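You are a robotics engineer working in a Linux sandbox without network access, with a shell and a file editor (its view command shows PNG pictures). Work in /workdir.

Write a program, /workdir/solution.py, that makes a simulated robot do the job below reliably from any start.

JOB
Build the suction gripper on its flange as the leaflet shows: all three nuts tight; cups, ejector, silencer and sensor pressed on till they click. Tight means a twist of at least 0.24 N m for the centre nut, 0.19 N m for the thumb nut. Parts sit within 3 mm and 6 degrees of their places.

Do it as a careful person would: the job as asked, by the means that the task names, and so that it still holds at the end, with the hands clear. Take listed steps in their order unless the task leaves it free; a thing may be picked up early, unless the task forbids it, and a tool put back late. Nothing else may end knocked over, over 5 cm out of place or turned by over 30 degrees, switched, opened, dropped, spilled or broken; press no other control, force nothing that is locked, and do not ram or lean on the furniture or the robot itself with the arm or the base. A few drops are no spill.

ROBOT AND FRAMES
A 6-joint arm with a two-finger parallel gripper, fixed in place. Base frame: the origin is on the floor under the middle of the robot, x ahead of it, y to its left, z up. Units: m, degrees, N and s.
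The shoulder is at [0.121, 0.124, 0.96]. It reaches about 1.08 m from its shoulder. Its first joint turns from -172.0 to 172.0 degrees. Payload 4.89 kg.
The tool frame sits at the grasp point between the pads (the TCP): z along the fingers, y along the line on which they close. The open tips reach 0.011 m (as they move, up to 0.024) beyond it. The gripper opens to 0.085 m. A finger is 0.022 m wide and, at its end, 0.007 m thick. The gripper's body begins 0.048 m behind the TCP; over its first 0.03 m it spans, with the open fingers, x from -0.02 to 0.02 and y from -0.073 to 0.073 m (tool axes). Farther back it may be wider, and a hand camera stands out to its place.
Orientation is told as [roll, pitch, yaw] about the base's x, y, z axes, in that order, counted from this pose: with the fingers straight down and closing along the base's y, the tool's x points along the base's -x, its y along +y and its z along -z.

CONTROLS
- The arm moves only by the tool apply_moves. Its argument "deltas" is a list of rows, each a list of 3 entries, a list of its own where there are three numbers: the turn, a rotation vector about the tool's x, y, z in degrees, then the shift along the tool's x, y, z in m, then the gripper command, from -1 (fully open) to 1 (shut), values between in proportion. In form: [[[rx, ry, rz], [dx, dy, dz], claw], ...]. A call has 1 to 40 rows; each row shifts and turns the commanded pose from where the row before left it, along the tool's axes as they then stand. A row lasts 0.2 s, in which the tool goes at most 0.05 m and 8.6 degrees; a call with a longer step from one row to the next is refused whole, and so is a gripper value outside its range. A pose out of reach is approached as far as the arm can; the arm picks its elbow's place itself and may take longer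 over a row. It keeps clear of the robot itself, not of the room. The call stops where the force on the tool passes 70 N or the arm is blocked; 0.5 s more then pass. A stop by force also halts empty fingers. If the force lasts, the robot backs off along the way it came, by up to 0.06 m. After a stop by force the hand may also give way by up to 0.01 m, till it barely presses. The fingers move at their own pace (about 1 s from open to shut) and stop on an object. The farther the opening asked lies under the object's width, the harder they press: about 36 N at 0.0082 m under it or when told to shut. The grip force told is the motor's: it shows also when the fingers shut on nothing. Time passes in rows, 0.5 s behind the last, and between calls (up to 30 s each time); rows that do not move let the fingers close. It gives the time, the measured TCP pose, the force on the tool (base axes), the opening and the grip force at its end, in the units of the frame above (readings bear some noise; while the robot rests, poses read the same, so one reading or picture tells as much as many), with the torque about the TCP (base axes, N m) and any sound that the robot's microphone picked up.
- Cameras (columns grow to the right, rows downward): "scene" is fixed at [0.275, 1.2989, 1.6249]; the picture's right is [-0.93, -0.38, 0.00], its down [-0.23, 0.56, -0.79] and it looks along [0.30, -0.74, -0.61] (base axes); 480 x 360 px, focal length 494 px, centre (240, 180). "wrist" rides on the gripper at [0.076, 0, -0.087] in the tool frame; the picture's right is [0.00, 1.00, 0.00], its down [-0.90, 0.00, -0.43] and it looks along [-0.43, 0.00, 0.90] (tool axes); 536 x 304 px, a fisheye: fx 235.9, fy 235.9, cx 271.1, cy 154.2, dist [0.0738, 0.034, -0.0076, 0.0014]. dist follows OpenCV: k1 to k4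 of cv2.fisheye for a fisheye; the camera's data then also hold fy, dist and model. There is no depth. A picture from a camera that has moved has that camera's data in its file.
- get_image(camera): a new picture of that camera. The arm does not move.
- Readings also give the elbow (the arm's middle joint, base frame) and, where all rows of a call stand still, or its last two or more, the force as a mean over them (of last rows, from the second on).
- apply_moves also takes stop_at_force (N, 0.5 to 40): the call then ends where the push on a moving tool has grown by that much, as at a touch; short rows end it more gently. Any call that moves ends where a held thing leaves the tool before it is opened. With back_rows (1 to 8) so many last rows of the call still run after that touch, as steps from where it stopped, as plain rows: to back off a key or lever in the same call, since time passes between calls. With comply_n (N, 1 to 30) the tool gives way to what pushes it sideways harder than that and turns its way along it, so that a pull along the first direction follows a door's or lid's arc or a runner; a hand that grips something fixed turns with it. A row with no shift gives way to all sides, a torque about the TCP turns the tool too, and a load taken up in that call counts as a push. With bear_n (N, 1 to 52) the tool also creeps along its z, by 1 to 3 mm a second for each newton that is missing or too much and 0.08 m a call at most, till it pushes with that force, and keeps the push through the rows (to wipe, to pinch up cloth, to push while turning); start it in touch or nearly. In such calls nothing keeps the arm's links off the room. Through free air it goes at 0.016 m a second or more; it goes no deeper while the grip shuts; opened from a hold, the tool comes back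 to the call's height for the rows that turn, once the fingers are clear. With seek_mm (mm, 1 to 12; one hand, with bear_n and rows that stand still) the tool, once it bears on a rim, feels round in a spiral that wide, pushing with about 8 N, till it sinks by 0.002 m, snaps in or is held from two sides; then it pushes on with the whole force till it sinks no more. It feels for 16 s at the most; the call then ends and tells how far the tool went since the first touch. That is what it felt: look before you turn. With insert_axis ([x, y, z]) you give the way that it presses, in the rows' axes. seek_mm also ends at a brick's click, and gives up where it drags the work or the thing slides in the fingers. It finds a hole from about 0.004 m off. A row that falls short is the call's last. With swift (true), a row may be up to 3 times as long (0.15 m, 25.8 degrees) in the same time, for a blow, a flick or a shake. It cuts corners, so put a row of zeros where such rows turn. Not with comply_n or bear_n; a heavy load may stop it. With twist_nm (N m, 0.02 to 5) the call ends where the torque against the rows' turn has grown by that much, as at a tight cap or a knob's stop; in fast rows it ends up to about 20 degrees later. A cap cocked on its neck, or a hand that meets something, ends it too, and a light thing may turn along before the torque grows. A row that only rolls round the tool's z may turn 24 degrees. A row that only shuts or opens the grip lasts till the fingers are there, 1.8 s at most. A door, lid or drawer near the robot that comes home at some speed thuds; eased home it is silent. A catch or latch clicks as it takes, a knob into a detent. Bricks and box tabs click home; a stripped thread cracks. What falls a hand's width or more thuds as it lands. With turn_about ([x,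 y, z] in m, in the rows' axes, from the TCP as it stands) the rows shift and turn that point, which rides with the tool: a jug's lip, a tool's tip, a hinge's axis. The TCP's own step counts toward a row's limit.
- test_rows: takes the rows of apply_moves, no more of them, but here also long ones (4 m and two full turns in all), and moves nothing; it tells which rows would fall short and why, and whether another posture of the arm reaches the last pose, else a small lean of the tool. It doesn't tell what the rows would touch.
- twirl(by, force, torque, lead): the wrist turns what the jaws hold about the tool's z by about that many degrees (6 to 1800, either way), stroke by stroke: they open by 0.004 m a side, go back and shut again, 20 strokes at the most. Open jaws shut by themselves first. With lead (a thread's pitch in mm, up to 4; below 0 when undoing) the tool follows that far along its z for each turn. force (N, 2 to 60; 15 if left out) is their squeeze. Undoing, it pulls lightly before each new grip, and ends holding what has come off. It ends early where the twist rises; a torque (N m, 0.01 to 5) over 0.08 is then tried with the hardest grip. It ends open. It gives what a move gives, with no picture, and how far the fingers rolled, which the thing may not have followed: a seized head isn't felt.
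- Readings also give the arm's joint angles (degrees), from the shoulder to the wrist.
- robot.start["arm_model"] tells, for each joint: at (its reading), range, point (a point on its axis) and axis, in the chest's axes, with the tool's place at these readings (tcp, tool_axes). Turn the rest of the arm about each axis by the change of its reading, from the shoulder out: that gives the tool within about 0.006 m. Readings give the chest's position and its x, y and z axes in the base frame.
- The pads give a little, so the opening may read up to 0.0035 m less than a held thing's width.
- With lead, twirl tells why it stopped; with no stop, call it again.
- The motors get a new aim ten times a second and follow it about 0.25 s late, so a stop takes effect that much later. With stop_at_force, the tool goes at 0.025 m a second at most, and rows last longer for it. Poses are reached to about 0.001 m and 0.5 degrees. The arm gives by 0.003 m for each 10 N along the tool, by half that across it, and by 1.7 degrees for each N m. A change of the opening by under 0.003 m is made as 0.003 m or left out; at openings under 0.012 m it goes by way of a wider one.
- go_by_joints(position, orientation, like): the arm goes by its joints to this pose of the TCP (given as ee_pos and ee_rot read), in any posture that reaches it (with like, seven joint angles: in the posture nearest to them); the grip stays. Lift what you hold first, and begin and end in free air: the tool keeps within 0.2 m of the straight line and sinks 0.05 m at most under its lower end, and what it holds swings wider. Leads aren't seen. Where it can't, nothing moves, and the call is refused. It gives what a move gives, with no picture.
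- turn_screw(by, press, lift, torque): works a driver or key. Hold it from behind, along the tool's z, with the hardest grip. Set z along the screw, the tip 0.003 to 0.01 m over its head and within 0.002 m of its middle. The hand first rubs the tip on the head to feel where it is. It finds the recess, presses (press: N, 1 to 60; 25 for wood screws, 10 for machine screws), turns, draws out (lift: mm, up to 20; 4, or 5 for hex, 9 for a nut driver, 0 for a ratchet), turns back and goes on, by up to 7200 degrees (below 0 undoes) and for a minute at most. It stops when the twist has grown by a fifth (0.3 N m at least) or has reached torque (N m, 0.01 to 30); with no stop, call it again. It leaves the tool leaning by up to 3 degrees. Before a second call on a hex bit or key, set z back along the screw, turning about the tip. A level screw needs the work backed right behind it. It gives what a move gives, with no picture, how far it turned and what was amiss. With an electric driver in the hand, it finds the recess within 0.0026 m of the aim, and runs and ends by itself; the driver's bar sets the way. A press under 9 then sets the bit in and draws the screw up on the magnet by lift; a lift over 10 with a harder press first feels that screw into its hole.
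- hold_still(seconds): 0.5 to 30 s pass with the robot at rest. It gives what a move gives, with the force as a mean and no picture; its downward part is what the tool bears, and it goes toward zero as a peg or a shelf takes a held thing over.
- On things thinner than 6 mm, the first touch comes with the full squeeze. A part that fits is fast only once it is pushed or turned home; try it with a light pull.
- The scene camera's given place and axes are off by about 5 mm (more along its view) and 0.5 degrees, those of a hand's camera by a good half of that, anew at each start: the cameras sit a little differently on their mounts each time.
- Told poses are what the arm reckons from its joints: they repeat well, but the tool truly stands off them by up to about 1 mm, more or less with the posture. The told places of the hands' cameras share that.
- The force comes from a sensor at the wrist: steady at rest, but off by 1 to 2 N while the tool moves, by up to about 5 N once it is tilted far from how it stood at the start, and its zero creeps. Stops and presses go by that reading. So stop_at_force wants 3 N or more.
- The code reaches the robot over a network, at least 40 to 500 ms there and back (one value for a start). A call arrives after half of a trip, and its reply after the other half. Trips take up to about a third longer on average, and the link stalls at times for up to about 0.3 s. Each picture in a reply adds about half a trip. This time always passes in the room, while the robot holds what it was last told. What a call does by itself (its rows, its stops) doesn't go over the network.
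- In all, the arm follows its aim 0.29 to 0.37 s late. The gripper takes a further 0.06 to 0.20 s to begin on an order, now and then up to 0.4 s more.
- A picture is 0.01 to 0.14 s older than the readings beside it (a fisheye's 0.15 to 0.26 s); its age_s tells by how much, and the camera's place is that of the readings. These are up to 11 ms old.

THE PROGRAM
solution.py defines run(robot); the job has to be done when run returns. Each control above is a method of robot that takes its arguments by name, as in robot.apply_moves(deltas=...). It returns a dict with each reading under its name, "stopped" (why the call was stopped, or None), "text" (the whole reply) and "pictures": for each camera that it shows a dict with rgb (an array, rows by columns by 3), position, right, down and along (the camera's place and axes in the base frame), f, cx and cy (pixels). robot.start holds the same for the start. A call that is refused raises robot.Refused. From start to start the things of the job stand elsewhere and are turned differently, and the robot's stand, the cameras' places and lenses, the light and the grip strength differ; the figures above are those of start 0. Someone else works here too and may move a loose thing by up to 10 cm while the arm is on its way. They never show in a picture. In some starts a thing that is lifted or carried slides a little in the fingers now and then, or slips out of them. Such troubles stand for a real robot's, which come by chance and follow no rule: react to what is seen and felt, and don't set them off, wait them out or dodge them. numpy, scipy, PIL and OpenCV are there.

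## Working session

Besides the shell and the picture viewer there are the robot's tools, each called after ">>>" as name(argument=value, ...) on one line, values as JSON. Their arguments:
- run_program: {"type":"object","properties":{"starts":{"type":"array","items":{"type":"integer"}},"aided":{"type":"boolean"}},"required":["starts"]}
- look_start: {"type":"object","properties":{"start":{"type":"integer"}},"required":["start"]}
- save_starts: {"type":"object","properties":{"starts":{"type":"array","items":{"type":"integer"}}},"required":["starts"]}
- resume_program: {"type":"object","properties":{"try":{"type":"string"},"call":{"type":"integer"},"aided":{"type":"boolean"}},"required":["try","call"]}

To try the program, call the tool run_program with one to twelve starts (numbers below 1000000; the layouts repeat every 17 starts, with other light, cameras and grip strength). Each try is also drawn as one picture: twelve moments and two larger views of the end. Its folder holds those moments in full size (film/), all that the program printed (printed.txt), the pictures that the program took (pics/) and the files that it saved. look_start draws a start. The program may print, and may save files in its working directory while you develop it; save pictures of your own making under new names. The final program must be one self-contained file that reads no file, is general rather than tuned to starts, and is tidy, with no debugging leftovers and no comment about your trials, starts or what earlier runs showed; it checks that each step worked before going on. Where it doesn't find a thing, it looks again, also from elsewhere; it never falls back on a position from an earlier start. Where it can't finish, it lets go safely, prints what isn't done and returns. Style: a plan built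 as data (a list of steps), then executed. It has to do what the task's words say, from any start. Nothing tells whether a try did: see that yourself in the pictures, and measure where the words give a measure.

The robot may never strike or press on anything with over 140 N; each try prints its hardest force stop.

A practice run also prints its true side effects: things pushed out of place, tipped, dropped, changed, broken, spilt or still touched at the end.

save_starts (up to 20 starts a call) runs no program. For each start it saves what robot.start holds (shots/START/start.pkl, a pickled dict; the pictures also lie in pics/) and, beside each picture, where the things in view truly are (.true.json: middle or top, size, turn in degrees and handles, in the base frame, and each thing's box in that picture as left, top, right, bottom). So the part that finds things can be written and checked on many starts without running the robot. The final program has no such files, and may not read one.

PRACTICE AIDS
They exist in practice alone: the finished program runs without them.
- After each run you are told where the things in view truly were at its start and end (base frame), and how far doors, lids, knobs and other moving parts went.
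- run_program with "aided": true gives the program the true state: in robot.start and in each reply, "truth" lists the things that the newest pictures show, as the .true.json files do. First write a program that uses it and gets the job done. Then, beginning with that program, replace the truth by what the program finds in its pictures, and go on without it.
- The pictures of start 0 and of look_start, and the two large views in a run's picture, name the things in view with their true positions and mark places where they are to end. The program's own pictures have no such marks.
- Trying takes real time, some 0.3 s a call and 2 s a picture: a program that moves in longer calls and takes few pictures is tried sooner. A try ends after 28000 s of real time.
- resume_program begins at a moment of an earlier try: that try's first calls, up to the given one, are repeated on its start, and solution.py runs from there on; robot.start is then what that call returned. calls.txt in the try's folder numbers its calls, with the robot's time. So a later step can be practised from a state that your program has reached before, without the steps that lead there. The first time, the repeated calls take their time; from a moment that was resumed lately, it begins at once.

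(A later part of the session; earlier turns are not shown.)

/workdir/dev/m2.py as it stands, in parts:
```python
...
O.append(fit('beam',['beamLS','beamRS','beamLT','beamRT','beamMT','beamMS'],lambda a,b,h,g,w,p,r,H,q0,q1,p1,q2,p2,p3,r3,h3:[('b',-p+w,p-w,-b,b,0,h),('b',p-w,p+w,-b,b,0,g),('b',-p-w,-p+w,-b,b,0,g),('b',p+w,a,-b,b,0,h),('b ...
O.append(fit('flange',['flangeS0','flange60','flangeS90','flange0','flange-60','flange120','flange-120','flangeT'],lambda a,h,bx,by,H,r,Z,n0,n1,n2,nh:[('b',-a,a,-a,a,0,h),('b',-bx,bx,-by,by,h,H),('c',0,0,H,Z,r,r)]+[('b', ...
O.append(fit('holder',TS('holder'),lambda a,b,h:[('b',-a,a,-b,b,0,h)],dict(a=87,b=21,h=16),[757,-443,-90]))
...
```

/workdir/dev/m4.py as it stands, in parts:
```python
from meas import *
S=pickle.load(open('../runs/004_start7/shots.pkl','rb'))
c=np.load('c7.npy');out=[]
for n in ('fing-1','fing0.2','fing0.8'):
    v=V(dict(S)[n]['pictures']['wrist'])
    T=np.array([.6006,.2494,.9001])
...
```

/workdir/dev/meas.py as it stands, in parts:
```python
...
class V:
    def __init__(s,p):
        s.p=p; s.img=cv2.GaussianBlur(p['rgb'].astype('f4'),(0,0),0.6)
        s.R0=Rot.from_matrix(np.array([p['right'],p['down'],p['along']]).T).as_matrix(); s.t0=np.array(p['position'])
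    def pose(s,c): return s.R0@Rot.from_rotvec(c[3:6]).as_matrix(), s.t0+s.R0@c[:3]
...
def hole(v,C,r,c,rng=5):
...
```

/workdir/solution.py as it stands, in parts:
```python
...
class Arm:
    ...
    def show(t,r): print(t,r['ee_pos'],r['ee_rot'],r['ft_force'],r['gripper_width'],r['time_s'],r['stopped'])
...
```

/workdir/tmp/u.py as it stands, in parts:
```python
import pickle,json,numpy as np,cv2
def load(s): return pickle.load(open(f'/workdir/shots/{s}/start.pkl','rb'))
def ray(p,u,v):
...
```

View /workdir/tmp/a.png

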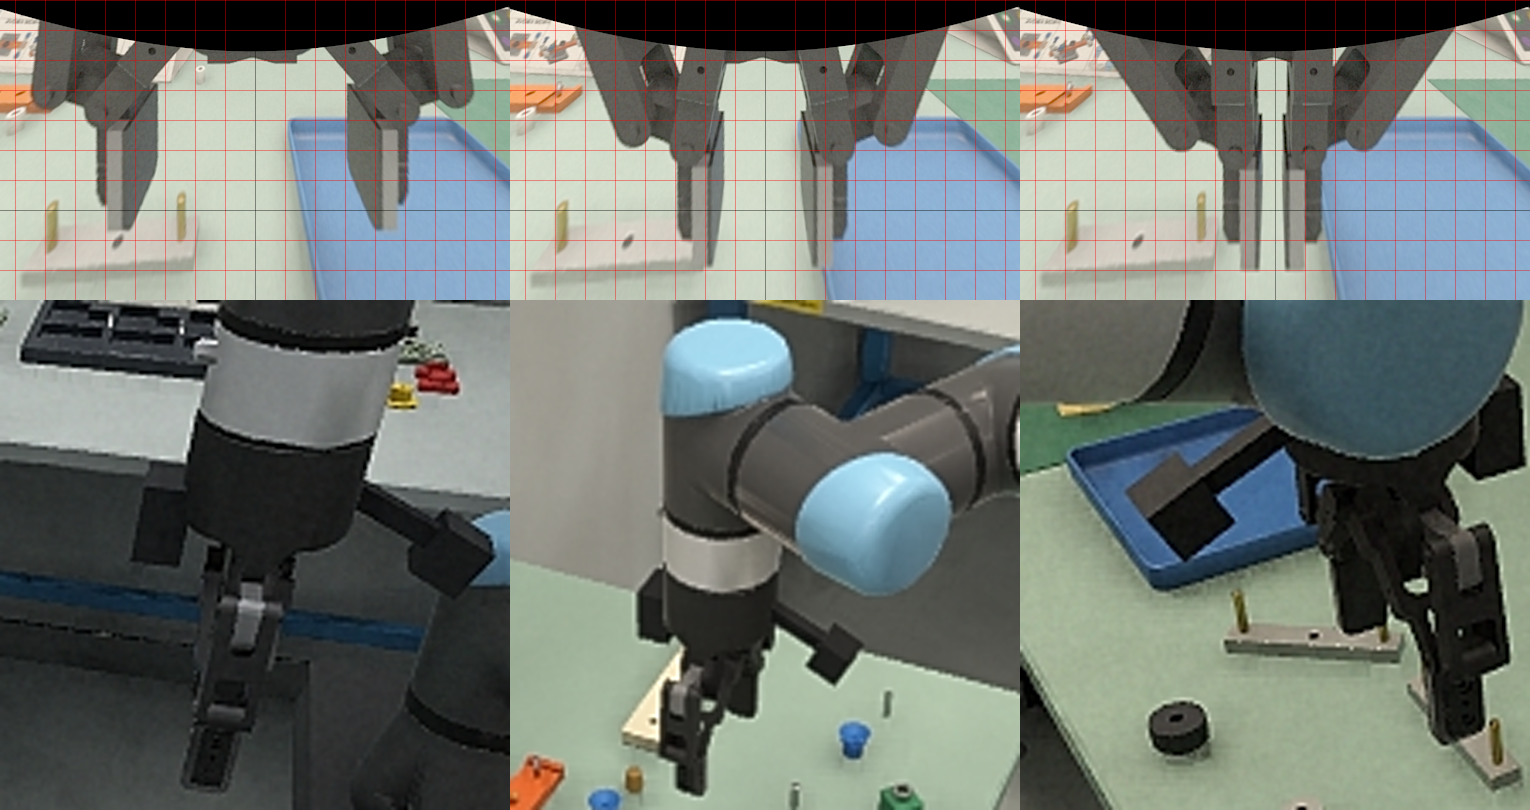

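```bash
cd /workdir/dev; cat > p1_shapes.py <<'E'
"""Builds the suction gripper on its flange, step by step as the leaflet shows.

Lengths are in millimetres, angles in degrees and forces in newtons; they are
converted where the robot is spoken to. Places are in the robot's base frame.
"""
from dataclasses import dataclass, field, replace
from itertools import product

import cv2
import numpy as np
from scipy import ndimage
from scipy.spatial.transform import Rotation

X, Y, Z = np.eye(3)
FINGERS_DOWN = np.diag([-1.0, 1.0, -1.0])


class Trouble(Exception):
    """An attempt went wrong; the step may be tried again."""


class GiveUp(Exception):
    """The job cannot be finished."""


# ---------------------------------------------------------------- geometry

def turn(axis, degrees=1.0):
    return Rotation.from_rotvec(np.asarray(axis, float) * degrees, degrees=True).as_matrix()


def unit(v):
    return v / np.maximum(np.linalg.norm(v, axis=-1, keepdims=True), 1e-9)


def bearing(v):
    return float(np.degrees(np.arctan2(v[1], v[0])))


def wrap(degrees, period=360.0):
    return (degrees + period / 2) % period - period / 2


def apart(a, b):
    """Distance seen from above."""
    return np.linalg.norm((np.asarray(a) - b)[..., :2], axis=-1)


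def spread(low, high, step, least=1):
    """Evenly spaced values strictly between two ends."""
    n = max(least, round((high - low) / step))
    return low + (np.arange(n) + 0.5) * (high - low) / n


def spokes(radius, step, least):
    a = spread(0, 2 * np.pi, step / max(radius, 0.1), least)
    return np.stack([np.cos(a), np.sin(a), 0 * a], 1)


def circle(centre, radius):
    out = spokes(radius, 2.5, 14)
    return centre + radius * out, np.cross(Z, out)


def segment(a, b):
    length = np.linalg.norm(b - a)
    s = spread(0.6, length - 0.6, 2.5 + length / 50)
    return a + np.outer(s, unit(b - a)), np.tile(unit(b - a), (len(s), 1))


def joined(pieces):
    return tuple(np.concatenate(column) for column in zip(*pieces))


# ------------------------------------------------------------------ shapes

class Round:
    """An upright cylinder or cone."""

    def __init__(self, paint, z0, z1, r0, r1=None, x=0.0, y=0.0):
        self.paint, self.z0, self.z1, self.r0 = paint, z0, z1, r0
        self.r1 = r0 if r1 is None else r1
        self.axis = np.array([x, y, 0.0])

    def radius(self, z):
        return self.r0 + (self.r1 - self.r0) * (z - self.z0) / (self.z1 - self.z0)

    def depth(self, p):
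        z = p[..., 2]
        return np.minimum(np.minimum(z - self.z0, self.z1 - z), self.radius(z) - apart(p, self.axis))

    def edges(self, eye):
        low, high = self.axis + self.z0 * Z, self.axis + self.z1 * Z
        out = [circle(low, self.r0), circle(high, self.r1)]
        ratio = self.radius(eye[2]) / apart(eye, self.axis)
        if abs(ratio) < 1:
            for side in (-1, 1):
                way = turn(Z, bearing(eye - self.axis) + side * np.degrees(np.arccos(ratio))) @ X
                out.append(segment(low + self.r0 * way, high + self.r1 * way))
        return out

    def skin(self, step):
        out = []
        slope = (self.r1 - self.r0) / (self.z1 - self.z0)
        for z in spread(self.z0, self.z1, step):
            way = spokes(self.radius(z), step, 8)
            out.append((self.axis + z * Z + self.radius(z) * way, unit(way - slope * Z)))
        for z, full, up in ((self.z0, self.r0, -Z), (self.z1, self.r1, Z)):
            for r in spread(0, full, step):
                way = spokes(r, step, 3)
                out.append((self.axis + z * Z + r * way, np.tile(up, (len(way), 1))))
        return joined(out)


class Block:
    """A box along the axes of its part."""

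    def __init__(self, paint, xs, ys, zs):
        self.paint = paint
        self.low, self.high = np.sort(np.array([xs, ys, zs], float), axis=1).T

    def depth(self, p):
        return np.minimum(p - self.low, self.high - p).min(-1)

    def distance(self, p):
        beyond = np.maximum(self.low - p, p - self.high)
        return np.linalg.norm(np.maximum(beyond, 0), axis=-1) + np.minimum(beyond.max(-1), 0)

    def edges(self, eye):
        out = []
        for ends in product((False, True), repeat=3):
            corner = np.where(ends, self.high, self.low)
            for k in np.flatnonzero(~np.array(ends)):
                out.append(segment(corner, np.where(np.arange(3) == k, self.high, corner)))
        return out

    def skin(self, step):
        out = []
        for k, (level, sign) in product(range(3), ((self.low, -1), (self.high, 1))):
            ticks = [[level[k]] if j == k else spread(self.low[j], self.high[j], step) for j in range(3)]
            points = np.array(list(product(*ticks)))
            out.append((points, np.tile(sign * np.eye(3)[k], (len(points), 1))))
        return joined(out)


class Shape:
    """Solids, and holes (x, y, z, radius) in their faces; the origin is the middle of the foot."""

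    def __init__(self, solids, holes=(), step=3.0):
        self.solids, self.holes = solids, holes
        skins = [solid.skin(step) for solid in solids]
        points, normals = joined(skins)
        paints = np.concatenate([[s.paint] * len(p) for s, (p, _) in zip(solids, skins)])
        bare = self.depth(points + 0.5 * normals) < 0
        for x, y, z, r in holes:
            bare &= np.linalg.norm(points - (x, y, z), axis=1) > r + 1
        self.points, self.normals, self.paints = points[bare], normals[bare], paints[bare]
        self.height = self.points[:, 2].max()
        self.middle = (self.points.min(0) + self.points.max(0)) / 2
        self.radius = np.linalg.norm(self.points - self.middle, axis=1).max() + step / 2

    def depth(self, p):
        return np.max([solid.depth(p) for solid in self.solids], axis=0)

    def edges(self, eye):
        lines = [line for solid in self.solids for line in solid.edges(eye)]
        return joined(lines + [circle(np.array(hole[:3], float), hole[3]) for hole in self.holes])


SIDES = (-1, 1)
PIN_X, SOCKET_X, GROOVE_X, POST_Y = 22.0, 60.0, 105.0, 50.0
BLOCK_TOP, STUD_TOP = 44.0, 74.0
BEAM_THICK, GROOVE_FLOOR, BEAM_STUD_TOP, NIPPLE_TOP = 16.0, 11.0, 34.0, 26.0
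ARM_THICK, POST_TOP = 12.0, 45.0

SHAPES = {
    "flange": Shape(
        [Block("grey", (-55, 55), (-55, 55), (0, 14)),
         Block("grey", (-33.8, 33.8), (-25.4, 25.4), (14, BLOCK_TOP)),
         Round("steel", BLOCK_TOP, STUD_TOP, 3.8)],
        [(42 * i, 42 * j, 14, 4.3) for i, j in product(SIDES, SIDES)]
        + [(PIN_X * i, 0, BLOCK_TOP, 4.4) for i in SIDES], step=4.0),
    "nest": Shape(
        [Block("grey", *[(55.5 * i, 70 * i), (25 * j, 70 * j)][::order], (0, 10))
         for i, j, order in product(SIDES, SIDES, SIDES)], step=4.0),
    "leaflet": Shape([Block("grey", (-212, 212), (0, 2), (0, 303))], step=10.0),
    "pin": Shape([Round("steel", 0.3, 27.5, 3.9)], step=2.0),
    "beam": Shape(
        [Block("orange", (-93.3, 93.3), (-18, 18), (0, BEAM_THICK))]
        + [Block("orange", (93.3 * i, 116.7 * i), (-18, 18), (0, GROOVE_FLOOR)) for i in SIDES]
        + [Block("orange", (116.7 * i, 125 * i), (-18, 18), (0, BEAM_THICK)) for i in SIDES]
        + [Round("steel", GROOVE_FLOOR, BEAM_STUD_TOP - 0.5, 2.9, x=GROOVE_X * i) for i in SIDES]
        + [Round("brass", BEAM_THICK, NIPPLE_TOP - 0.5, 4.0, x=SOCKET_X)],
        [(0, 0, BEAM_THICK, 4.55), (-SOCKET_X, 0, BEAM_THICK, 5.2)]
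        + [(PIN_X * i, 0, BEAM_THICK, 4.25) for i in SIDES], step=4.0),
    "centre nut": Shape([Round("black", 0, 5, 9), Round("black", 5, 22, 18.1)], [(0, 0, 22, 4.35)]),
    "cross arm": Shape(
        [Block("metal", (-11, 11), (-61.5, 61.5), (0, ARM_THICK))]
        + [Round("brass", ARM_THICK, POST_TOP - 0.5, 3.4, y=POST_Y * i) for i in SIDES],
        [(0, 0, ARM_THICK, 3.65)]),
    "thumb nut": Shape([Round("metal", 0, 4, 7), Round("metal", 4, 16, 12.5)], [(0, 0, 16, 3.2)]),
    "sleeve": Shape([Round("metal", 0, 23.6, 8)], [(0, 0, 23.6, 3.65), (0, 0, 0, 3.65)]),
    "cup": Shape([Round("blue", 0, 11.5, 9.3), Round("blue", 11.5, 16.5, 9.3, 11.8),
                  Round("blue", 18, 25, 9, 14.85)]),
    "sensor": Shape([Round("steel", 0, 12, 4.9), Round("steel", 12, 38, 7.9), Round("yellow", 38, 49.7, 7.9)]),
    "ejector": Shape([Block("green", (-16, 16), (-13.8, 13.8), (0, 25.7)), Round("metal", 25.7, 34, 8.8)],
                     [(0, 0, 34, 5.1)]),
    "silencer": Shape([Round("brown", 0, 7, 4.4), Round("brown", 7, 24.6, 9, 6.8)]),
}


@dataclass(eq=False)
class Thing:
    """A shape at a place."""
    kind: str
    origin: np.ndarray
    axes: np.ndarray = field(default_factory=lambda: np.eye(3))
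    fixed: bool = False

    @property
    def shape(self):
        return SHAPES[self.kind]

    @property
    def middle(self):
        return self.world(self.shape.middle)

    @property
    def yaw(self):
        return bearing(self.axes[:, 0])

    @property
    def upright(self):
        return self.axes[2, 2] > 0.9

    @property
    def points(self):
        return self.world(self.shape.points)

    def world(self, p):
        return np.asarray(p, float) @ self.axes.T + self.origin

    def local(self, p):
        return (p - self.origin) @ self.axes

    def moved(self, shift, spin=(0, 0, 0), pivot=None):
        rotation = turn(spin)
        pivot = self.middle if pivot is None else pivot
        return replace(self, origin=pivot + rotation @ (self.origin - pivot) + shift, axes=rotation @ self.axes)

    def hides(self, points, eye):
        """Which of the points lie in or behind this thing, seen from the eye."""
        rays = unit(eye - points)
        along = ((self.middle - points) * rays).sum(1)
        aside = np.linalg.norm(points + along[:, None] * rays - self.middle, axis=1)
        near = (aside < self.shape.radius) & (along > -self.shape.radius)
        hidden = np.zeros(len(points), bool)
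        if near.any():
            first = np.maximum(along[near] - self.shape.radius, 0)
            steps = np.r_[0.5, np.arange(1.2, min(2 * self.shape.radius, 190), 1.2 + self.shape.radius / 60)]
            probes = points[near, None] + (first[:, None] + steps)[..., None] * rays[near, None]
            hidden[near] = (self.shape.depth(self.local(probes)) > 0.03).any(1)
        return hidden


# -------------------------------------------------------------- the gripper

FULL_OPENING = 85.0
CAMERA_AT = np.array([76.0, 0.0, -87.0])


def tip_reach(opening):
    """How far the finger tips stand beyond the TCP; they swing on a parallel linkage."""
    return float(np.sqrt(57.1 ** 2 - (opening / 2 - 4.9) ** 2) - 32.8)


def finger_blocks(opening):
    """Both fingers with their links, in the tool frame."""
    half, tip = opening / 2, tip_reach(opening)
    pieces = ((11, 7, 0), (11, 12, 8), (20, 17, 32), (14, 33, 39), (20, max(31, 58 - half), 62))
    return [Block("black", (-x, x), (side * half, side * (half + out)), (-70, tip - back))
            for side, (x, out, back) in product(SIDES, pieces)]


HAND_BLOCKS = [Block("black", (-20, 20), (-64, 64), (-100, -48)),
               Block("black", (-57, 40), (-45, 45), (-290, -70)),
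               Block("black", (40, 104), (-18, 18), (-125, -76))]


@dataclass(frozen=True, eq=False)
class Pose:
    """The TCP's place, the way the camera faces (yaw) and how far the fingers lean that way."""
    at: np.ndarray
    yaw: float
    lean: float = 0.0

    @property
    def axes(self):
        return turn(Z, self.yaw) @ turn(Y, -self.lean) @ FINGERS_DOWN

    def shifted(self, by):
        return replace(self, at=self.at + by)

    def backed(self, by):
        return self.shifted(-by * self.axes[:, 2])

    def world(self, p):
        return np.asarray(p, float) @ self.axes.T + self.at

    def local(self, p):
        return (p - self.at) @ self.axes


class Reach:
    """Closed-form kinematics of the arm, with the link lengths read from its model."""

    def __init__(self, start):
        model = start["arm_model"]
        points = 1e3 * (np.array(model["point"]) + start["chest position"])
        side = np.array(model["axis"][1])
        flat = points - np.outer((points - points[0]) @ side, side)
        self.base = points[0]
        self.offsets = (points - points[0]) @ side
        self.upper, self.fore = (np.linalg.norm(flat[a] - flat[b]) for a, b in ((3, 1), (4, 3)))
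        self.wrist = np.linalg.norm(points[6] - points[5])
        self.hand = np.linalg.norm(1e3 * np.array(model["tcp"]) - 1e3 * np.array(model["point"][6]))

    def posture(self, pose, spare=12.0):
        """The last joint's angle and the corners of the arm from the elbow on; None out of reach."""
        tool = pose.axes
        top = pose.at - self.hand * tool[:, 2]
        radius = apart(top, self.base)
        if radius < self.offsets[6] + 90:
            return None
        first = bearing(top - self.base) - np.degrees(np.arcsin(self.offsets[6] / radius))
        ahead, side, _ = turn(Z, first).T
        outward = unit(np.cross(tool[:, 2], side))
        knuckle = top - self.wrist * outward
        r, h = (knuckle - self.base) @ ahead, knuckle[2] - self.base[2]
        span = np.hypot(r, h)
        if not 190 < span < self.upper + self.fore - spare:
            return None
        rise = np.arctan2(h, r) + np.arccos((span ** 2 + self.upper ** 2 - self.fore ** 2) / (2 * span * self.upper))
        elbow = self.base + self.upper * (np.cos(rise) * ahead + np.sin(rise) * Z) + self.offsets[3] * side
        last = bearing((-outward @ tool[:, 0], outward @ tool[:, 1]))
        last += 360 * round((first - pose.yaw - last) / 360)
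        if abs(last) > 165:
            return None
        return last, np.array([elbow, knuckle + (self.offsets[4] - self.offsets[5]) * side, knuckle, top])

    def facing(self, point):
        """The yaw at which the last joint is mid-range over this point."""
        return bearing(point - self.base) - np.degrees(np.arcsin(min(1, self.offsets[6] / apart(point, self.base))))

    def unwound(self, pose):
        """The same pose with its yaw on the turn that the last joint can make."""
        middle = self.facing(pose.at)
        return replace(pose, yaw=middle + wrap(pose.yaw - middle))
E
cat > p2_vision.py <<'E'


# ---------------------------------------------------------------- pictures

def sample(image, uv):
    """Bilinear look-up at any array of pixel places."""
    flat = uv.reshape(-1, 2).astype(np.float32)
    padded = np.resize(flat, (-(-len(flat) // 1024), 1024, 2))
    values = cv2.remap(image, padded, None, cv2.INTER_LINEAR, borderMode=cv2.BORDER_REPLICATE)
    return values.reshape((-1,) + image.shape[2:])[:len(flat)].reshape(uv.shape[:-1] + image.shape[2:])


def ramp(value, low, high):
    return np.clip((value - low) / (high - low), 0, 1)


class View:
    """A picture with its camera. Colours are told against the bench's green, which cancels light and cast."""

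    def __init__(self, picture, mount=None, tool=None, opening=None):
        self.picture = picture
        self.mount = np.zeros(6) if mount is None else mount
        self.told_eye = 1e3 * np.array(picture["position"], float)
        self.told_axes = Rotation.from_matrix(
            np.array([picture["right"], picture["down"], picture["along"]], float).T).as_matrix()
        self.tool = tool
        rgb = cv2.GaussianBlur(np.asarray(picture["rgb"], np.float32), (0, 0), 0.7)
        logs = np.log(rgb + 6)
        colour = np.dstack([logs[..., 0] - logs[..., 1], logs[..., 2] - logs[..., 1], logs[..., 1]])
        bench = self.bench_colour(colour)
        self.colour = colour - bench
        opponent = np.array([[0.4, 0.45, 0.15], [1.1, -1.1, 0], [0, -0.9, 0.9]], np.float32)
        self.signal = rgb @ opponent.T / np.exp(bench[2])
        gx, gy = (cv2.Sobel(self.signal, -1, *order, scale=0.125) for order in ((1, 0), (0, 1)))
        self.grain = np.dstack([(gx * gx).sum(2), (gx * gy).sum(2), (gy * gy).sum(2)])
        self.open = np.zeros(rgb.shape[:2], np.float32)
        self.open[3:-3, 3:-3] = 1
        if tool is not None:
            self.mask_hand(opening)

    @staticmethod
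    def bench_colour(colour):
        red, blue, level = colour.reshape(-1, 3).T
        greenish = (red > -0.3) & (red < -0.035) & (blue > -0.3) & (blue < -0.02) & (level > 4.3)
        if greenish.sum() < 500:
            return np.array([-0.13, -0.11, 5.2], np.float32)
        counts, reds, blues = np.histogram2d(red[greenish], blue[greenish], 30, [[-0.3, 0], [-0.3, 0]])
        i, j = np.unravel_index(ndimage.gaussian_filter(counts, 1).argmax(), counts.shape)
        greenish &= np.hypot(red - reds[i] - 0.005, blue - blues[j] - 0.005) < 0.04
        return np.median(colour.reshape(-1, 3)[greenish], axis=0)

    def mask_hand(self, opening):
        for block in finger_blocks(opening) + HAND_BLOCKS[:1]:
            outline = self.project(self.tool.world(joined(block.edges(None))[0]))
            cv2.fillConvexPoly(self.open, cv2.convexHull(outline.round().astype(np.int32)), 0)
        self.open = cv2.erode(self.open, np.ones((5, 5), np.uint8))
        rows, columns = np.indices(self.open.shape)
        self.open[np.hypot(columns - self.picture["cx"], rows - self.picture["cy"]) > 1.14 * self.picture["f"]] = 0

    def camera(self, mount=None):
        mount = self.mount if mount is None else mount
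        return self.told_eye + self.told_axes @ mount[:3], self.told_axes @ turn(mount[3:])

    @property
    def eye(self):
        return self.camera()[0]

    def project(self, points, mount=None):
        eye, axes = self.camera(mount)
        q, lens = (points - eye) @ axes, self.picture
        if lens.get("model") == "fisheye":
            off = np.hypot(q[..., 0], q[..., 1]) + 1e-9
            angle = np.arctan2(off, q[..., 2])
            scale = angle * np.polyval([*lens["dist"][::-1], 1], angle ** 2) / off
        else:
            scale = 1 / np.maximum(q[..., 2], 1e-3)
        return q[..., :2] * scale[..., None] * (lens["f"], lens.get("fy", lens["f"])) + (lens["cx"], lens["cy"])

    def shows(self, uv):
        return sample(self.open, uv) > 0.99

    def unhidden(self, points, things):
        seen = self.shows(self.project(points))
        for thing in things:
            if seen.any():
                seen[seen] = ~thing.hides(points[seen], self.eye)
        return seen

    def outline(self, thing, others=()):
        """The thing's edges that can be seen: points in space and their normals in the picture."""
        points, tangents = thing.shape.edges(thing.local(self.eye))
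        points, tangents = thing.world(points), tangents @ thing.axes.T
        seen = self.unhidden(points, [thing, *others])
        along = unit(self.project(points[seen] + 0.2 * tangents[seen]) - self.project(points[seen]))
        return points[seen], along[:, ::-1] * (1, -1)

    def edge_strength(self, uv, normals):
        """From 0 to 1: how plainly an edge with that normal passes there."""
        xx, xy, yy = np.moveaxis(sample(self.grain, uv), -1, 0)
        across = np.maximum(xx * normals[..., 0] ** 2 + 2 * xy * normals.prod(-1) + yy * normals[..., 1] ** 2, 0)
        lead = np.maximum(np.sqrt(across) - np.sqrt(np.maximum(xx + yy - across, 0)), 0)
        return lead / (lead + 0.03)

    def nearest_edges(self, uv, normals, reach):
        """Where the picture's edges cross the normals, and how much each crossing counts."""
        offsets = np.arange(-reach - 1, reach + 1.01, 0.25)
        rays = uv[:, None] + offsets[:, None] * normals[:, None]
        along = 0.8 * normals[:, None, ::-1] * (1, -1)
        profile = sum(sample(self.signal, rays + k * along) for k in (-1, 0, 1)) / 3
        slope = ndimage.gaussian_filter1d(np.linalg.norm(profile[:, 4:] - profile[:, :-4], axis=-1), 1.5, axis=1)
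        offsets, inner = offsets[3:-3], slope[:, 1:-1]
        peaks = (inner >= slope[:, :-2]) & (inner > slope[:, 2:])
        merit = peaks * np.sqrt(inner) * np.exp(-0.5 * (offsets / reach) ** 2)
        rows, best = np.arange(len(uv)), merit.argmax(1)
        before, peak, after = (slope[rows, best + k] for k in range(3))
        fine = np.clip(0.5 * (before - after) / np.minimum(before - 2 * peak + after, -1e-9), -1, 1)
        weights = peaks[rows, best] * ramp(peak, 0.015, 0.09)
        return uv + (offsets[best] + 0.25 * fine)[:, None] * normals, weights


# ------------------------------------------------------------------ fitting

def slides(*ways):
    """Freedoms of a fit: (shift, spin, how far it may be off)."""
    return [(way, np.zeros(3), doubt) for way, doubt in ways]


def spins(*ways):
    return [(np.zeros(3), way, doubt) for way, doubt in ways]


ON_BENCH = slides((X, 10), (Y, 10)) + spins((Z, 10))
MOUNT_DOUBT = np.array([3, 3, 3, 0.3, 0.3, 0.3])


def align(thing, views, others, span, step, yaws=(0,)):
    """The best of all shifts and turns on a grid, by the edges that the views show."""
    ticks = np.arange(-span, span + 0.01, step)
    shifts = np.array(list(product(ticks, ticks, [0.0])))
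    best, best_score = thing, -1.0
    for yaw in yaws:
        turned = thing.moved(0, yaw * Z)
        total, count = 0.0, 10
        for view in views:
            points, normals = view.outline(turned, others)
            keep = slice(None, None, 1 + len(points) // 200)
            if len(points):
                total += view.edge_strength(view.project(points[keep] + shifts[:, None]), normals[keep]).sum(1)
                count += len(points[keep])
        if np.max(total) / count > best_score:
            best, best_score = turned.moved(shifts[np.argmax(total)]), np.max(total) / count
    return best


def refine(thing, views, others, freedoms, reaches=(3, 2, 1.5, 1.5), mount=None, pivot=None):
    """Least-squares fit of the thing's edges to the views; a given camera mount is fitted too, in place."""
    shifts, turns, doubts = (np.array(column, float) for column in zip(*freedoms))
    n = len(freedoms)
    start, state = thing, np.zeros(n) if mount is None else np.r_[np.zeros(n), mount]
    doubts = doubts if mount is None else np.r_[doubts, MOUNT_DOUBT]

    def placed(x):
        return start.moved(x[:n] @ shifts, x[:n] @ turns, pivot)

    for reach in reaches:
        thing, matches = placed(state), []
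        for view in views:
            points, normals = view.outline(thing, others)
            if len(points):
                matches.append((view, thing.local(points), normals,
                                *view.nearest_edges(view.project(points), normals, reach)))
        if not matches:
            break

        def misfit(x):
            at = placed(x)
            return np.concatenate([((view.project(at.world(points), None if mount is None else x[n:]) - found)
                                    * normals).sum(1) for view, points, normals, found, _ in matches])

        errors, trust = misfit(state), np.concatenate([match[4] for match in matches])
        slopes = np.stack([(misfit(state + 0.01 * e) - errors) / 0.01 for e in np.eye(len(state))], 1)
        change = np.zeros(len(state))
        for _ in range(4):
            weights = trust / (1 + ((errors + slopes @ change) / (0.3 * reach)) ** 2)
            change = -np.linalg.solve(slopes.T * weights @ slopes + np.diag(doubts ** -2.0),
                                      slopes.T @ (weights * errors) + state / doubts ** 2)
        state = state + change
        if mount is not None:
            mount[:] = state[n:]
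    return placed(state)


def edge_support(thing, views, others=()):
    """The share of the thing's edges that the views show right where they should be."""
    hits, count = 0.0, 5
    for view in views:
        points, normals = view.outline(thing, others)
        if len(points):
            uv = view.project(points)
            found, weights = view.nearest_edges(uv, normals, 2)
            hits += (np.sqrt(weights) * ramp(np.linalg.norm(found - uv, axis=1), 1.4, 0.6)).sum()
            count += len(points)
    return hits / count


def ground_grid(centre, axes, half_x, half_y, step):
    xs, ys = np.meshgrid(np.arange(-half_x, half_x + 1, step), np.arange(-half_y, half_y + 1, step), indexing="ij")
    return centre + np.stack([xs, ys, 0 * xs], -1) @ axes.T


def flange_guesses(view, grid, step):
    """Places on the grid that look like a dark grey square amid bare bench, best first."""
    uv = view.project(grid)
    red, blue, level = np.moveaxis(sample(view.colour, uv), -1, 0)
    seen = view.shows(uv)
    grey = seen & (abs(red - 0.14) < 0.09) & (abs(blue - 0.13) < 0.09) & (level < 0.1) & (level > -1.6)
    bench = seen & (np.hypot(red, blue) < 0.06)
    orange = seen & (red > 0.6) & (blue < -0.2)

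    def share(mask, size):
        return ndimage.uniform_filter(mask.astype(np.float32), round(size / step) | 1, mode="constant")

    def ring(mask):
        return share(mask, 300) * 300 ** 2 - share(mask, 200) * 200 ** 2

    score = share(share(grey, 100), 30) * (ring(bench) / np.maximum(ring(seen), 2e4)) ** 0.5
    score *= 1 + ramp(share(orange, 560) * 560 ** 2, 1000, 5000)
    peaks = (score == ndimage.maximum_filter(score, round(160 / step))) & (score > 0.25)
    return grid[peaks][np.argsort(-score[peaks])]
E
cat > dbg.py <<'E'
import sys,pickle,glob,json,time,os
sys.path.insert(0,'/workdir/dev')
src=''.join(open(f).read() for f in sorted(glob.glob('/workdir/dev/p[0-9]_*.py')))
open('/workdir/dev/sol.py','w').write(src)
from sol import *
def load(s): return pickle.load(open(f'/workdir/shots/{s}/start.pkl','rb'))
def draw(view,things,others=(),k=2,crop=None,mask=True,label=None):
    im=np.array(view.picture['rgb'])[...,::-1].copy()
    if mask: im[view.open<1]=im[view.open<1]*.7+np.array([50,0,0])
    x0=y0=0
    if crop is not None:
        c,h=crop; x0,y0=int(c[0]-h),int(c[1]-h); im=cv2.getRectSubPix(im,(2*h,2*h),(x0+h-.5,y0+h-.5))
    im=cv2.resize(im,None,fx=k,fy=k,interpolation=cv2.INTER_CUBIC)
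    for t in things:
        P,n=view.outline(t,[o for o in others if o is not t])
        for p in view.project(P): cv2.circle(im,(int(round((p[0]-x0+.5)*k-.5)),int(round((p[1]-y0+.5)*k-.5))),1 if k>2.5 else 0,(0,0,255) if t.kind!='beam' else (255,255,0),-1)
    if label: cv2.putText(im,label,(3,14),0,.45,(0,255,255),1)
    return im
def sheet(ims,cols,path='/workdir/tmp/a.png'):
    h=max(i.shape[0] for i in ims);w=max(i.shape[1] for i in ims)
    ims=[cv2.copyMakeBorder(i,0,h-i.shape[0],0,w-i.shape[1],0) for i in ims]
    ims=ims+[ims[0]*0]*(-len(ims)%cols); cv2.imwrite(path,np.vstack([np.hstack(ims[i:i+cols]) for i in range(0,len(ims),cols)]))
E
cat > t1.py <<'E'
from dbg import *
for s in range(17):
    d=load(s); v=View(d['pictures']['scene']); r=Reach(d)
    t=time.time(); g=flange_guesses(v,ground_grid(np.array([400,0,760.]),np.eye(3),800,1200,5),5)
    po=r.posture(Pose(1e3*np.array(d['ee_pos']),0.))
    print(s,g[:3,:2].round().tolist(),round(time.time()-t,2),round(po[0],1),d['joint angles'][-1],(po[1][0]-1e3*np.array(d['elbow'])).round(1))
print(vars(r))
S=pickle.load(open('../runs/004_start7/shots.pkl','rb')); mount=np.zeros(6)
Vs={n:View(x['pictures']['wrist'],mount) for n,x in S if n.startswith('flange')}
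v=Vs['flange0']; t=time.time()
g=flange_guesses(v,ground_grid(np.array([600,-150,770.]),np.eye(3),250,250,3),3);print(g)
f=Thing('flange',np.r_[g[0][:2],740.]); f=align(f,[v],[],18,1.5,np.arange(0,180,4)); print(f.origin,f.yaw,time.time()-t)
f=refine(f,[v],[],ON_BENCH+slides((Z,5)));print(f.origin,f.yaw,edge_support(f,[v]))
vs=[Vs[n] for n in ('flange0','flange-60','flange60','flange120','flange-120')]
f=refine(f,vs,[],ON_BENCH+slides((Z,5)),(6,4,3,2,1.5,1.5),mount=mount);print(f.origin,f.yaw,mount,edge_support(f,vs),time.time()-t)
f=refine(f,list(Vs.values()),[],ON_BENCH+slides((Z,5)),(3,2,1.5,1.5),mount=mount);print(f.origin,f.yaw,mount,edge_support(f,vs))
E
python3 t1.py
```

```text
0 [[695.0, 285.0], [420.0, 635.0], [425.0, 65.0]] 0.02 -26.0 -26.0 [-5.5  2.5  0.4]
1 [[635.0, 285.0], [340.0, 65.0], [920.0, -195.0]] 0.02 43.9 43.8 [-3.6 -3.7 -0.5]
2 [[585.0, 245.0], [1145.0, 845.0], [1145.0, 730.0]] 0.02 44.7 44.6 [11.  10.7 -0. ]
3 [[590.0, 275.0], [285.0, 110.0], [315.0, 515.0]] 0.01 32.1 32.2 [ 2.8  2.3 -0.9]
4 [[585.0, 385.0], [325.0, 710.0], [320.0, 155.0]] 0.02 10.0 10.0 [ 9.4  1.5 -0.7]
5 [[465.0, -495.0], [1020.0, -705.0], [500.0, -85.0]] 0.01 -76.7 -76.7 [  4.  -16.7   2.4]
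6 [[630.0, 335.0], [365.0, 590.0], [970.0, -150.0]] 0.01 58.8 58.8 [-3.3 -5.7 -0.1]
7 [[640.0, -165.0], [345.0, 175.0], [980.0, -640.0]] 0.01 -26.8 -26.8 [ 9.6 -5.3 -1.7]
8 [[575.0, 240.0], [1145.0, 430.0], [525.0, -235.0]] 0.01 -11.7 -11.7 [-0.7  0.4  0. ]
9 [[580.0, 340.0], [895.0, -120.0], [520.0, -125.0]] 0.01 -14.2 -14.2 [-6.2  1.4 -0.3]
10 [[630.0, 335.0], [370.0, 165.0], [385.0, 635.0]] 0.02 7.8 7.9 [14.8  2.5 -1.9]
11 [[585.0, 275.0], [1130.0, 750.0], [310.0, 55.0]] 0.01 26.7 26.8 [ 4.9  2.7 -0.2]
12 [[615.0, 275.0], [335.0, 270.0], [1155.0, 870.0]] 0.01 10.6 10.6 [11.3  2.6 -1.1]
13 [[660.0, 225.0], [640.0, -255.0], [1165.0, 745.0]] 0.01 43.3 43.3 [-1.7 -1.7 -0.2]
14 [[530.0, 285.0], [270.0, 480.0], [840.0, -200.0]] 0.01 -41.1 -41.1 [ 4.2 -3.7  0.6]
15 [[640.0, 290.0], [950.0, -205.0], [370.0, 35.0]] 0.01 26.1 26.0 [11.3  5.7  2.6]
16 [[575.0, 290.0], [1125.0, 560.0], [260.0, 595.0]] 0.01 37.7 37.7 [-14.6 -11.1  -4.7]
{'base': array([ 6.000e+01, -1.000e-01,  9.599e+02]), 'offsets': array([  0.     , 137.99627, 137.99627,   7.01521,   6.97834, 134.07285,
       133.89838]), 'upper': np.float64(425.01668414613863), 'fore': np.float64(391.95809551608545), 'wrist': np.float64(141.37135494858924), 'hand': np.float64(142.10003518648404)}
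[[ 620. -166.  770.]
 [ 794. -331.  770.]]
[ 632. -166.  740.] 92.0 0.5570933818817139
[ 634.06314808 -166.50238859  735.82392072] 89.88080035999158 0.758405232442547
[ 634.0139028  -165.74116629  736.27936202] 89.85133866677043 [ 0.32393292  0.60664721 -0.34241403  0.08770495  0.12978784  0.07236866] 0.7439370762287135 0.8637118339538574
[ 634.07477466 -165.66546831  739.58974502] 90.04789850809847 [-0.03269598  2.18709429 -3.34585601  0.12795422  0.2557513  -0.08556623] 0.7438733276030095
```

```bash
cd /workdir/dev; python3 - <<'E'
s=open('p1_shapes.py').read()
s=s.replace('''        self.wrist = np.linalg.norm(points[6] - points[5])
        self.hand = np.linalg.norm(1e3 * np.array(model["tcp"]) - 1e3 * np.array(model["point"][6]))
''','''        to_tcp = 1e3 * (np.array(model["tcp"]) - model["point"][5])
        self.wrist, self.hand = abs(to_tcp @ model["axis"][5]), abs(to_tcp @ model["axis"][6])
''')
open('p1_shapes.py','w').write(s)
E
cat > p4_hand.py <<'E'


# ------------------------------------------------------------------ the hand

class Hand:
    """Speaks to the robot, and keeps track of the pose that it was last told."""

    def __init__(self, robot):
        self.robot = robot
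        self.reach = Reach(robot.start)
        self.mount = np.zeros(6)
        self.claw = -1.0
        self.read(robot.start)
        self.aim_at, self.aim_axes = self.at, self.axes

    def read(self, reply):
        self.reply = reply
        self.at = 1e3 * np.array(reply["ee_pos"], float)
        self.axes = Rotation.from_euler("xyz", reply["ee_rot"], degrees=True).as_matrix() @ FINGERS_DOWN
        self.opening = 1e3 * reply["gripper_width"]
        self.force = np.array(reply["ft_force"], float)
        joints = reply["joint angles"]
        rough = joints[0] - joints[-1]
        yaw = rough + wrap(bearing(self.axes[:, 1]) - 90 - rough)
        ahead = turn(Z, yaw) @ X
        self.pose = Pose(self.at, yaw, bearing((-self.axes[2, 2], self.axes[:, 2] @ ahead)))

    def call(self, control, free=False, **arguments):
        """Runs a control. After a free move the aim is only nudged toward the reading, which scatters round it."""
        reply = getattr(self.robot, control)(**arguments)
        self.read(reply)
        trusted = free and not reply["stopped"] and np.linalg.norm(self.at - self.aim_at) < 1.5
        gain = 0.5 if trusted else 1.0
        self.aim_at = self.aim_at + gain * (self.at - self.aim_at)
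        slip = Rotation.from_matrix(self.axes @ self.aim_axes.T).as_rotvec(degrees=True)
        self.aim_axes = turn(slip, 0.6 * gain if free else gain) @ self.aim_axes
        return reply

    def row_to(self, pose):
        spin = Rotation.from_matrix(self.aim_axes.T @ pose.axes).as_rotvec(degrees=True)
        shift = (pose.at - self.aim_at) @ self.aim_axes
        self.aim_at, self.aim_axes = pose.at, pose.axes
        return [spin.tolist(), (shift / 1e3).tolist(), self.claw]

    def rest_row(self):
        return [[0.0] * 3, [0.0] * 3, self.claw]

    @staticmethod
    def between(a, b, step):
        n = int(np.ceil(max(np.linalg.norm(b.at - a.at) / step,
                            np.hypot(b.yaw - a.yaw, b.lean - a.lean) / 7.5, 0.5)))
        return [Pose(a.at + s * (b.at - a.at), a.yaw + s * (b.yaw - a.yaw), a.lean + s * (b.lean - a.lean))
                for s in np.arange(1, n + 1) / n]

    def move(self, *path, step=45.0, **options):
        """Goes through the poses in straight lines; tells whether it came through unstopped."""
        rows = []
        for a, b in zip((self.pose,) + path, path):
            rows += [self.rest_row()] * bool(rows) + [self.row_to(pose) for pose in self.between(a, b, step)]
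        for first in range(0, len(rows), 40):
            last = first + 40 >= len(rows)
            reply = (self.call("apply_moves", free=True, deltas=rows[first:], **options) if last
                     else self.robot.apply_moves(deltas=rows[first:first + 40], **options))
            if reply["stopped"]:
                self.read(reply)
                self.aim_at, self.aim_axes = self.at, self.axes
                return False
        return True

    def ask_opening(self, opening):
        self.claw = float(np.clip(1 - 2 * opening / FULL_OPENING, -1, 1))

    def set_opening(self, opening):
        self.ask_opening(opening)
        self.call("apply_moves", free=True, deltas=[self.rest_row()])

    def view(self):
        picture = self.robot.get_image(camera="wrist")["pictures"]["wrist"]
        return View(picture, self.mount, self.pose, self.opening)
E
cat > collect.py <<'E'


BENCH_HEIGHT = 740.0
def viewpoint(reach, target, distance, yaw, lean=0.0, slant=20.0):
    for more in range(0, 45, 5):
        for way in (yaw, reach.facing(target)):
            pose = Pose(np.zeros(3), way, lean + more)
            sight = pose.axes @ turn(Y, -slant) @ Z
            pose = reach.unwound(pose.shifted(target - distance * sight - pose.world(CAMERA_AT)))
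            if reach.posture(pose):
                return pose
def run(robot):
    import pickle,time
    hand=Hand(robot); reach=hand.reach; log=[]
    def shot(name):
        v=hand.view(); log.append((name,v.picture,hand.pose.at,hand.pose.yaw,hand.pose.lean,hand.opening)); return v
    def go(p):
        ok=hand.move(p); print('go',p.at.round(1),round(p.yaw,1),p.lean,(hand.at-p.at).round(1),round(hand.pose.yaw-p.yaw,1),round(hand.pose.lean-p.lean,1),ok,hand.reply['time_s'])
    g=flange_guesses(View(robot.start['pictures']['scene']),ground_grid(np.array([400,0,760.]),np.eye(3),800,1200,5),5)[0]
    go(viewpoint(reach,g+10*Z,230,reach.facing(g))); v=shot('cal')
    g=flange_guesses(v,ground_grid(g+10*Z,np.eye(3),150,150,3),3)[0]
    f=Thing('flange',np.r_[g[:2],740.]); f=align(f,[v],[],18,1.5,np.arange(0,180,4)); f=refine(f,[v],[],ON_BENCH+slides((Z,5)))
    if f.axes[:,1]@(f.origin-reach.base)<0: f=f.moved(0,180*Z)
    print(f.origin,f.yaw,edge_support(f,[v]))
    vs=[v]
    for d in (-90,90):
        go(viewpoint(reach,f.world([0,0,40]),170,f.yaw+90+d,0,15)); vs.append(shot('cal'))
    hand.ask_opening(0)
    top=f.world([20,0,BLOCK_TOP]); p=reach.unwound(Pose(top+(tip_reach(0)+45)*Z,f.yaw+90))
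    hand.move(p,p.shifted(-35*Z)); hand.move(p.shifted(-55*Z),step=2,stop_at_force=4); print(hand.reply['text'])
    z=hand.at[2]-tip_reach(0)-BLOCK_TOP
    hand.move(p); hand.ask_opening(85)
    go(viewpoint(reach,f.world([0,0,40]),170,f.yaw+90,0,15)); vs.append(shot('cal'))
    f.origin[2]=z
    f=refine(f,vs,[],ON_BENCH,(8,6,4,3,2,1.5,1.5),mount=hand.mount);print('CAL',f.origin.round(2),round(f.yaw,2),hand.mount.round(2),[round(edge_support(f,[v]),2) for v in vs])
    for b,As in ((-110,(-400,-200,0,200,400)),(140,(400,200,0,-200,-400))):
        for a in As:
            go(viewpoint(reach,f.world([a,b,0]),290,f.yaw+90,5)); shot('survey')
    pickle.dump(dict(log=log,mount=hand.mount,origin=f.origin,axes=f.axes),open('survey.pkl','wb'))
E
cat p[0-9]_*.py collect.py > ../solution.py; python3 t1.py | head -4
```

```text
0 [[695.0, 285.0], [420.0, 635.0], [425.0, 65.0]] 0.03 -26.0 -26.0 [-0.1 -0.1  0.1]
1 [[635.0, 285.0], [340.0, 65.0], [920.0, -195.0]] 0.02 43.9 43.8 [-0.4 -0.6  0.2]
2 [[585.0, 245.0], [1145.0, 845.0], [1145.0, 730.0]] 0.02 44.7 44.6 [ 0.1  0.  -0.1]
3 [[590.0, 275.0], [285.0, 110.0], [315.0, 515.0]] 0.02 32.1 32.2 [-0.4  0.3 -0.2]
```

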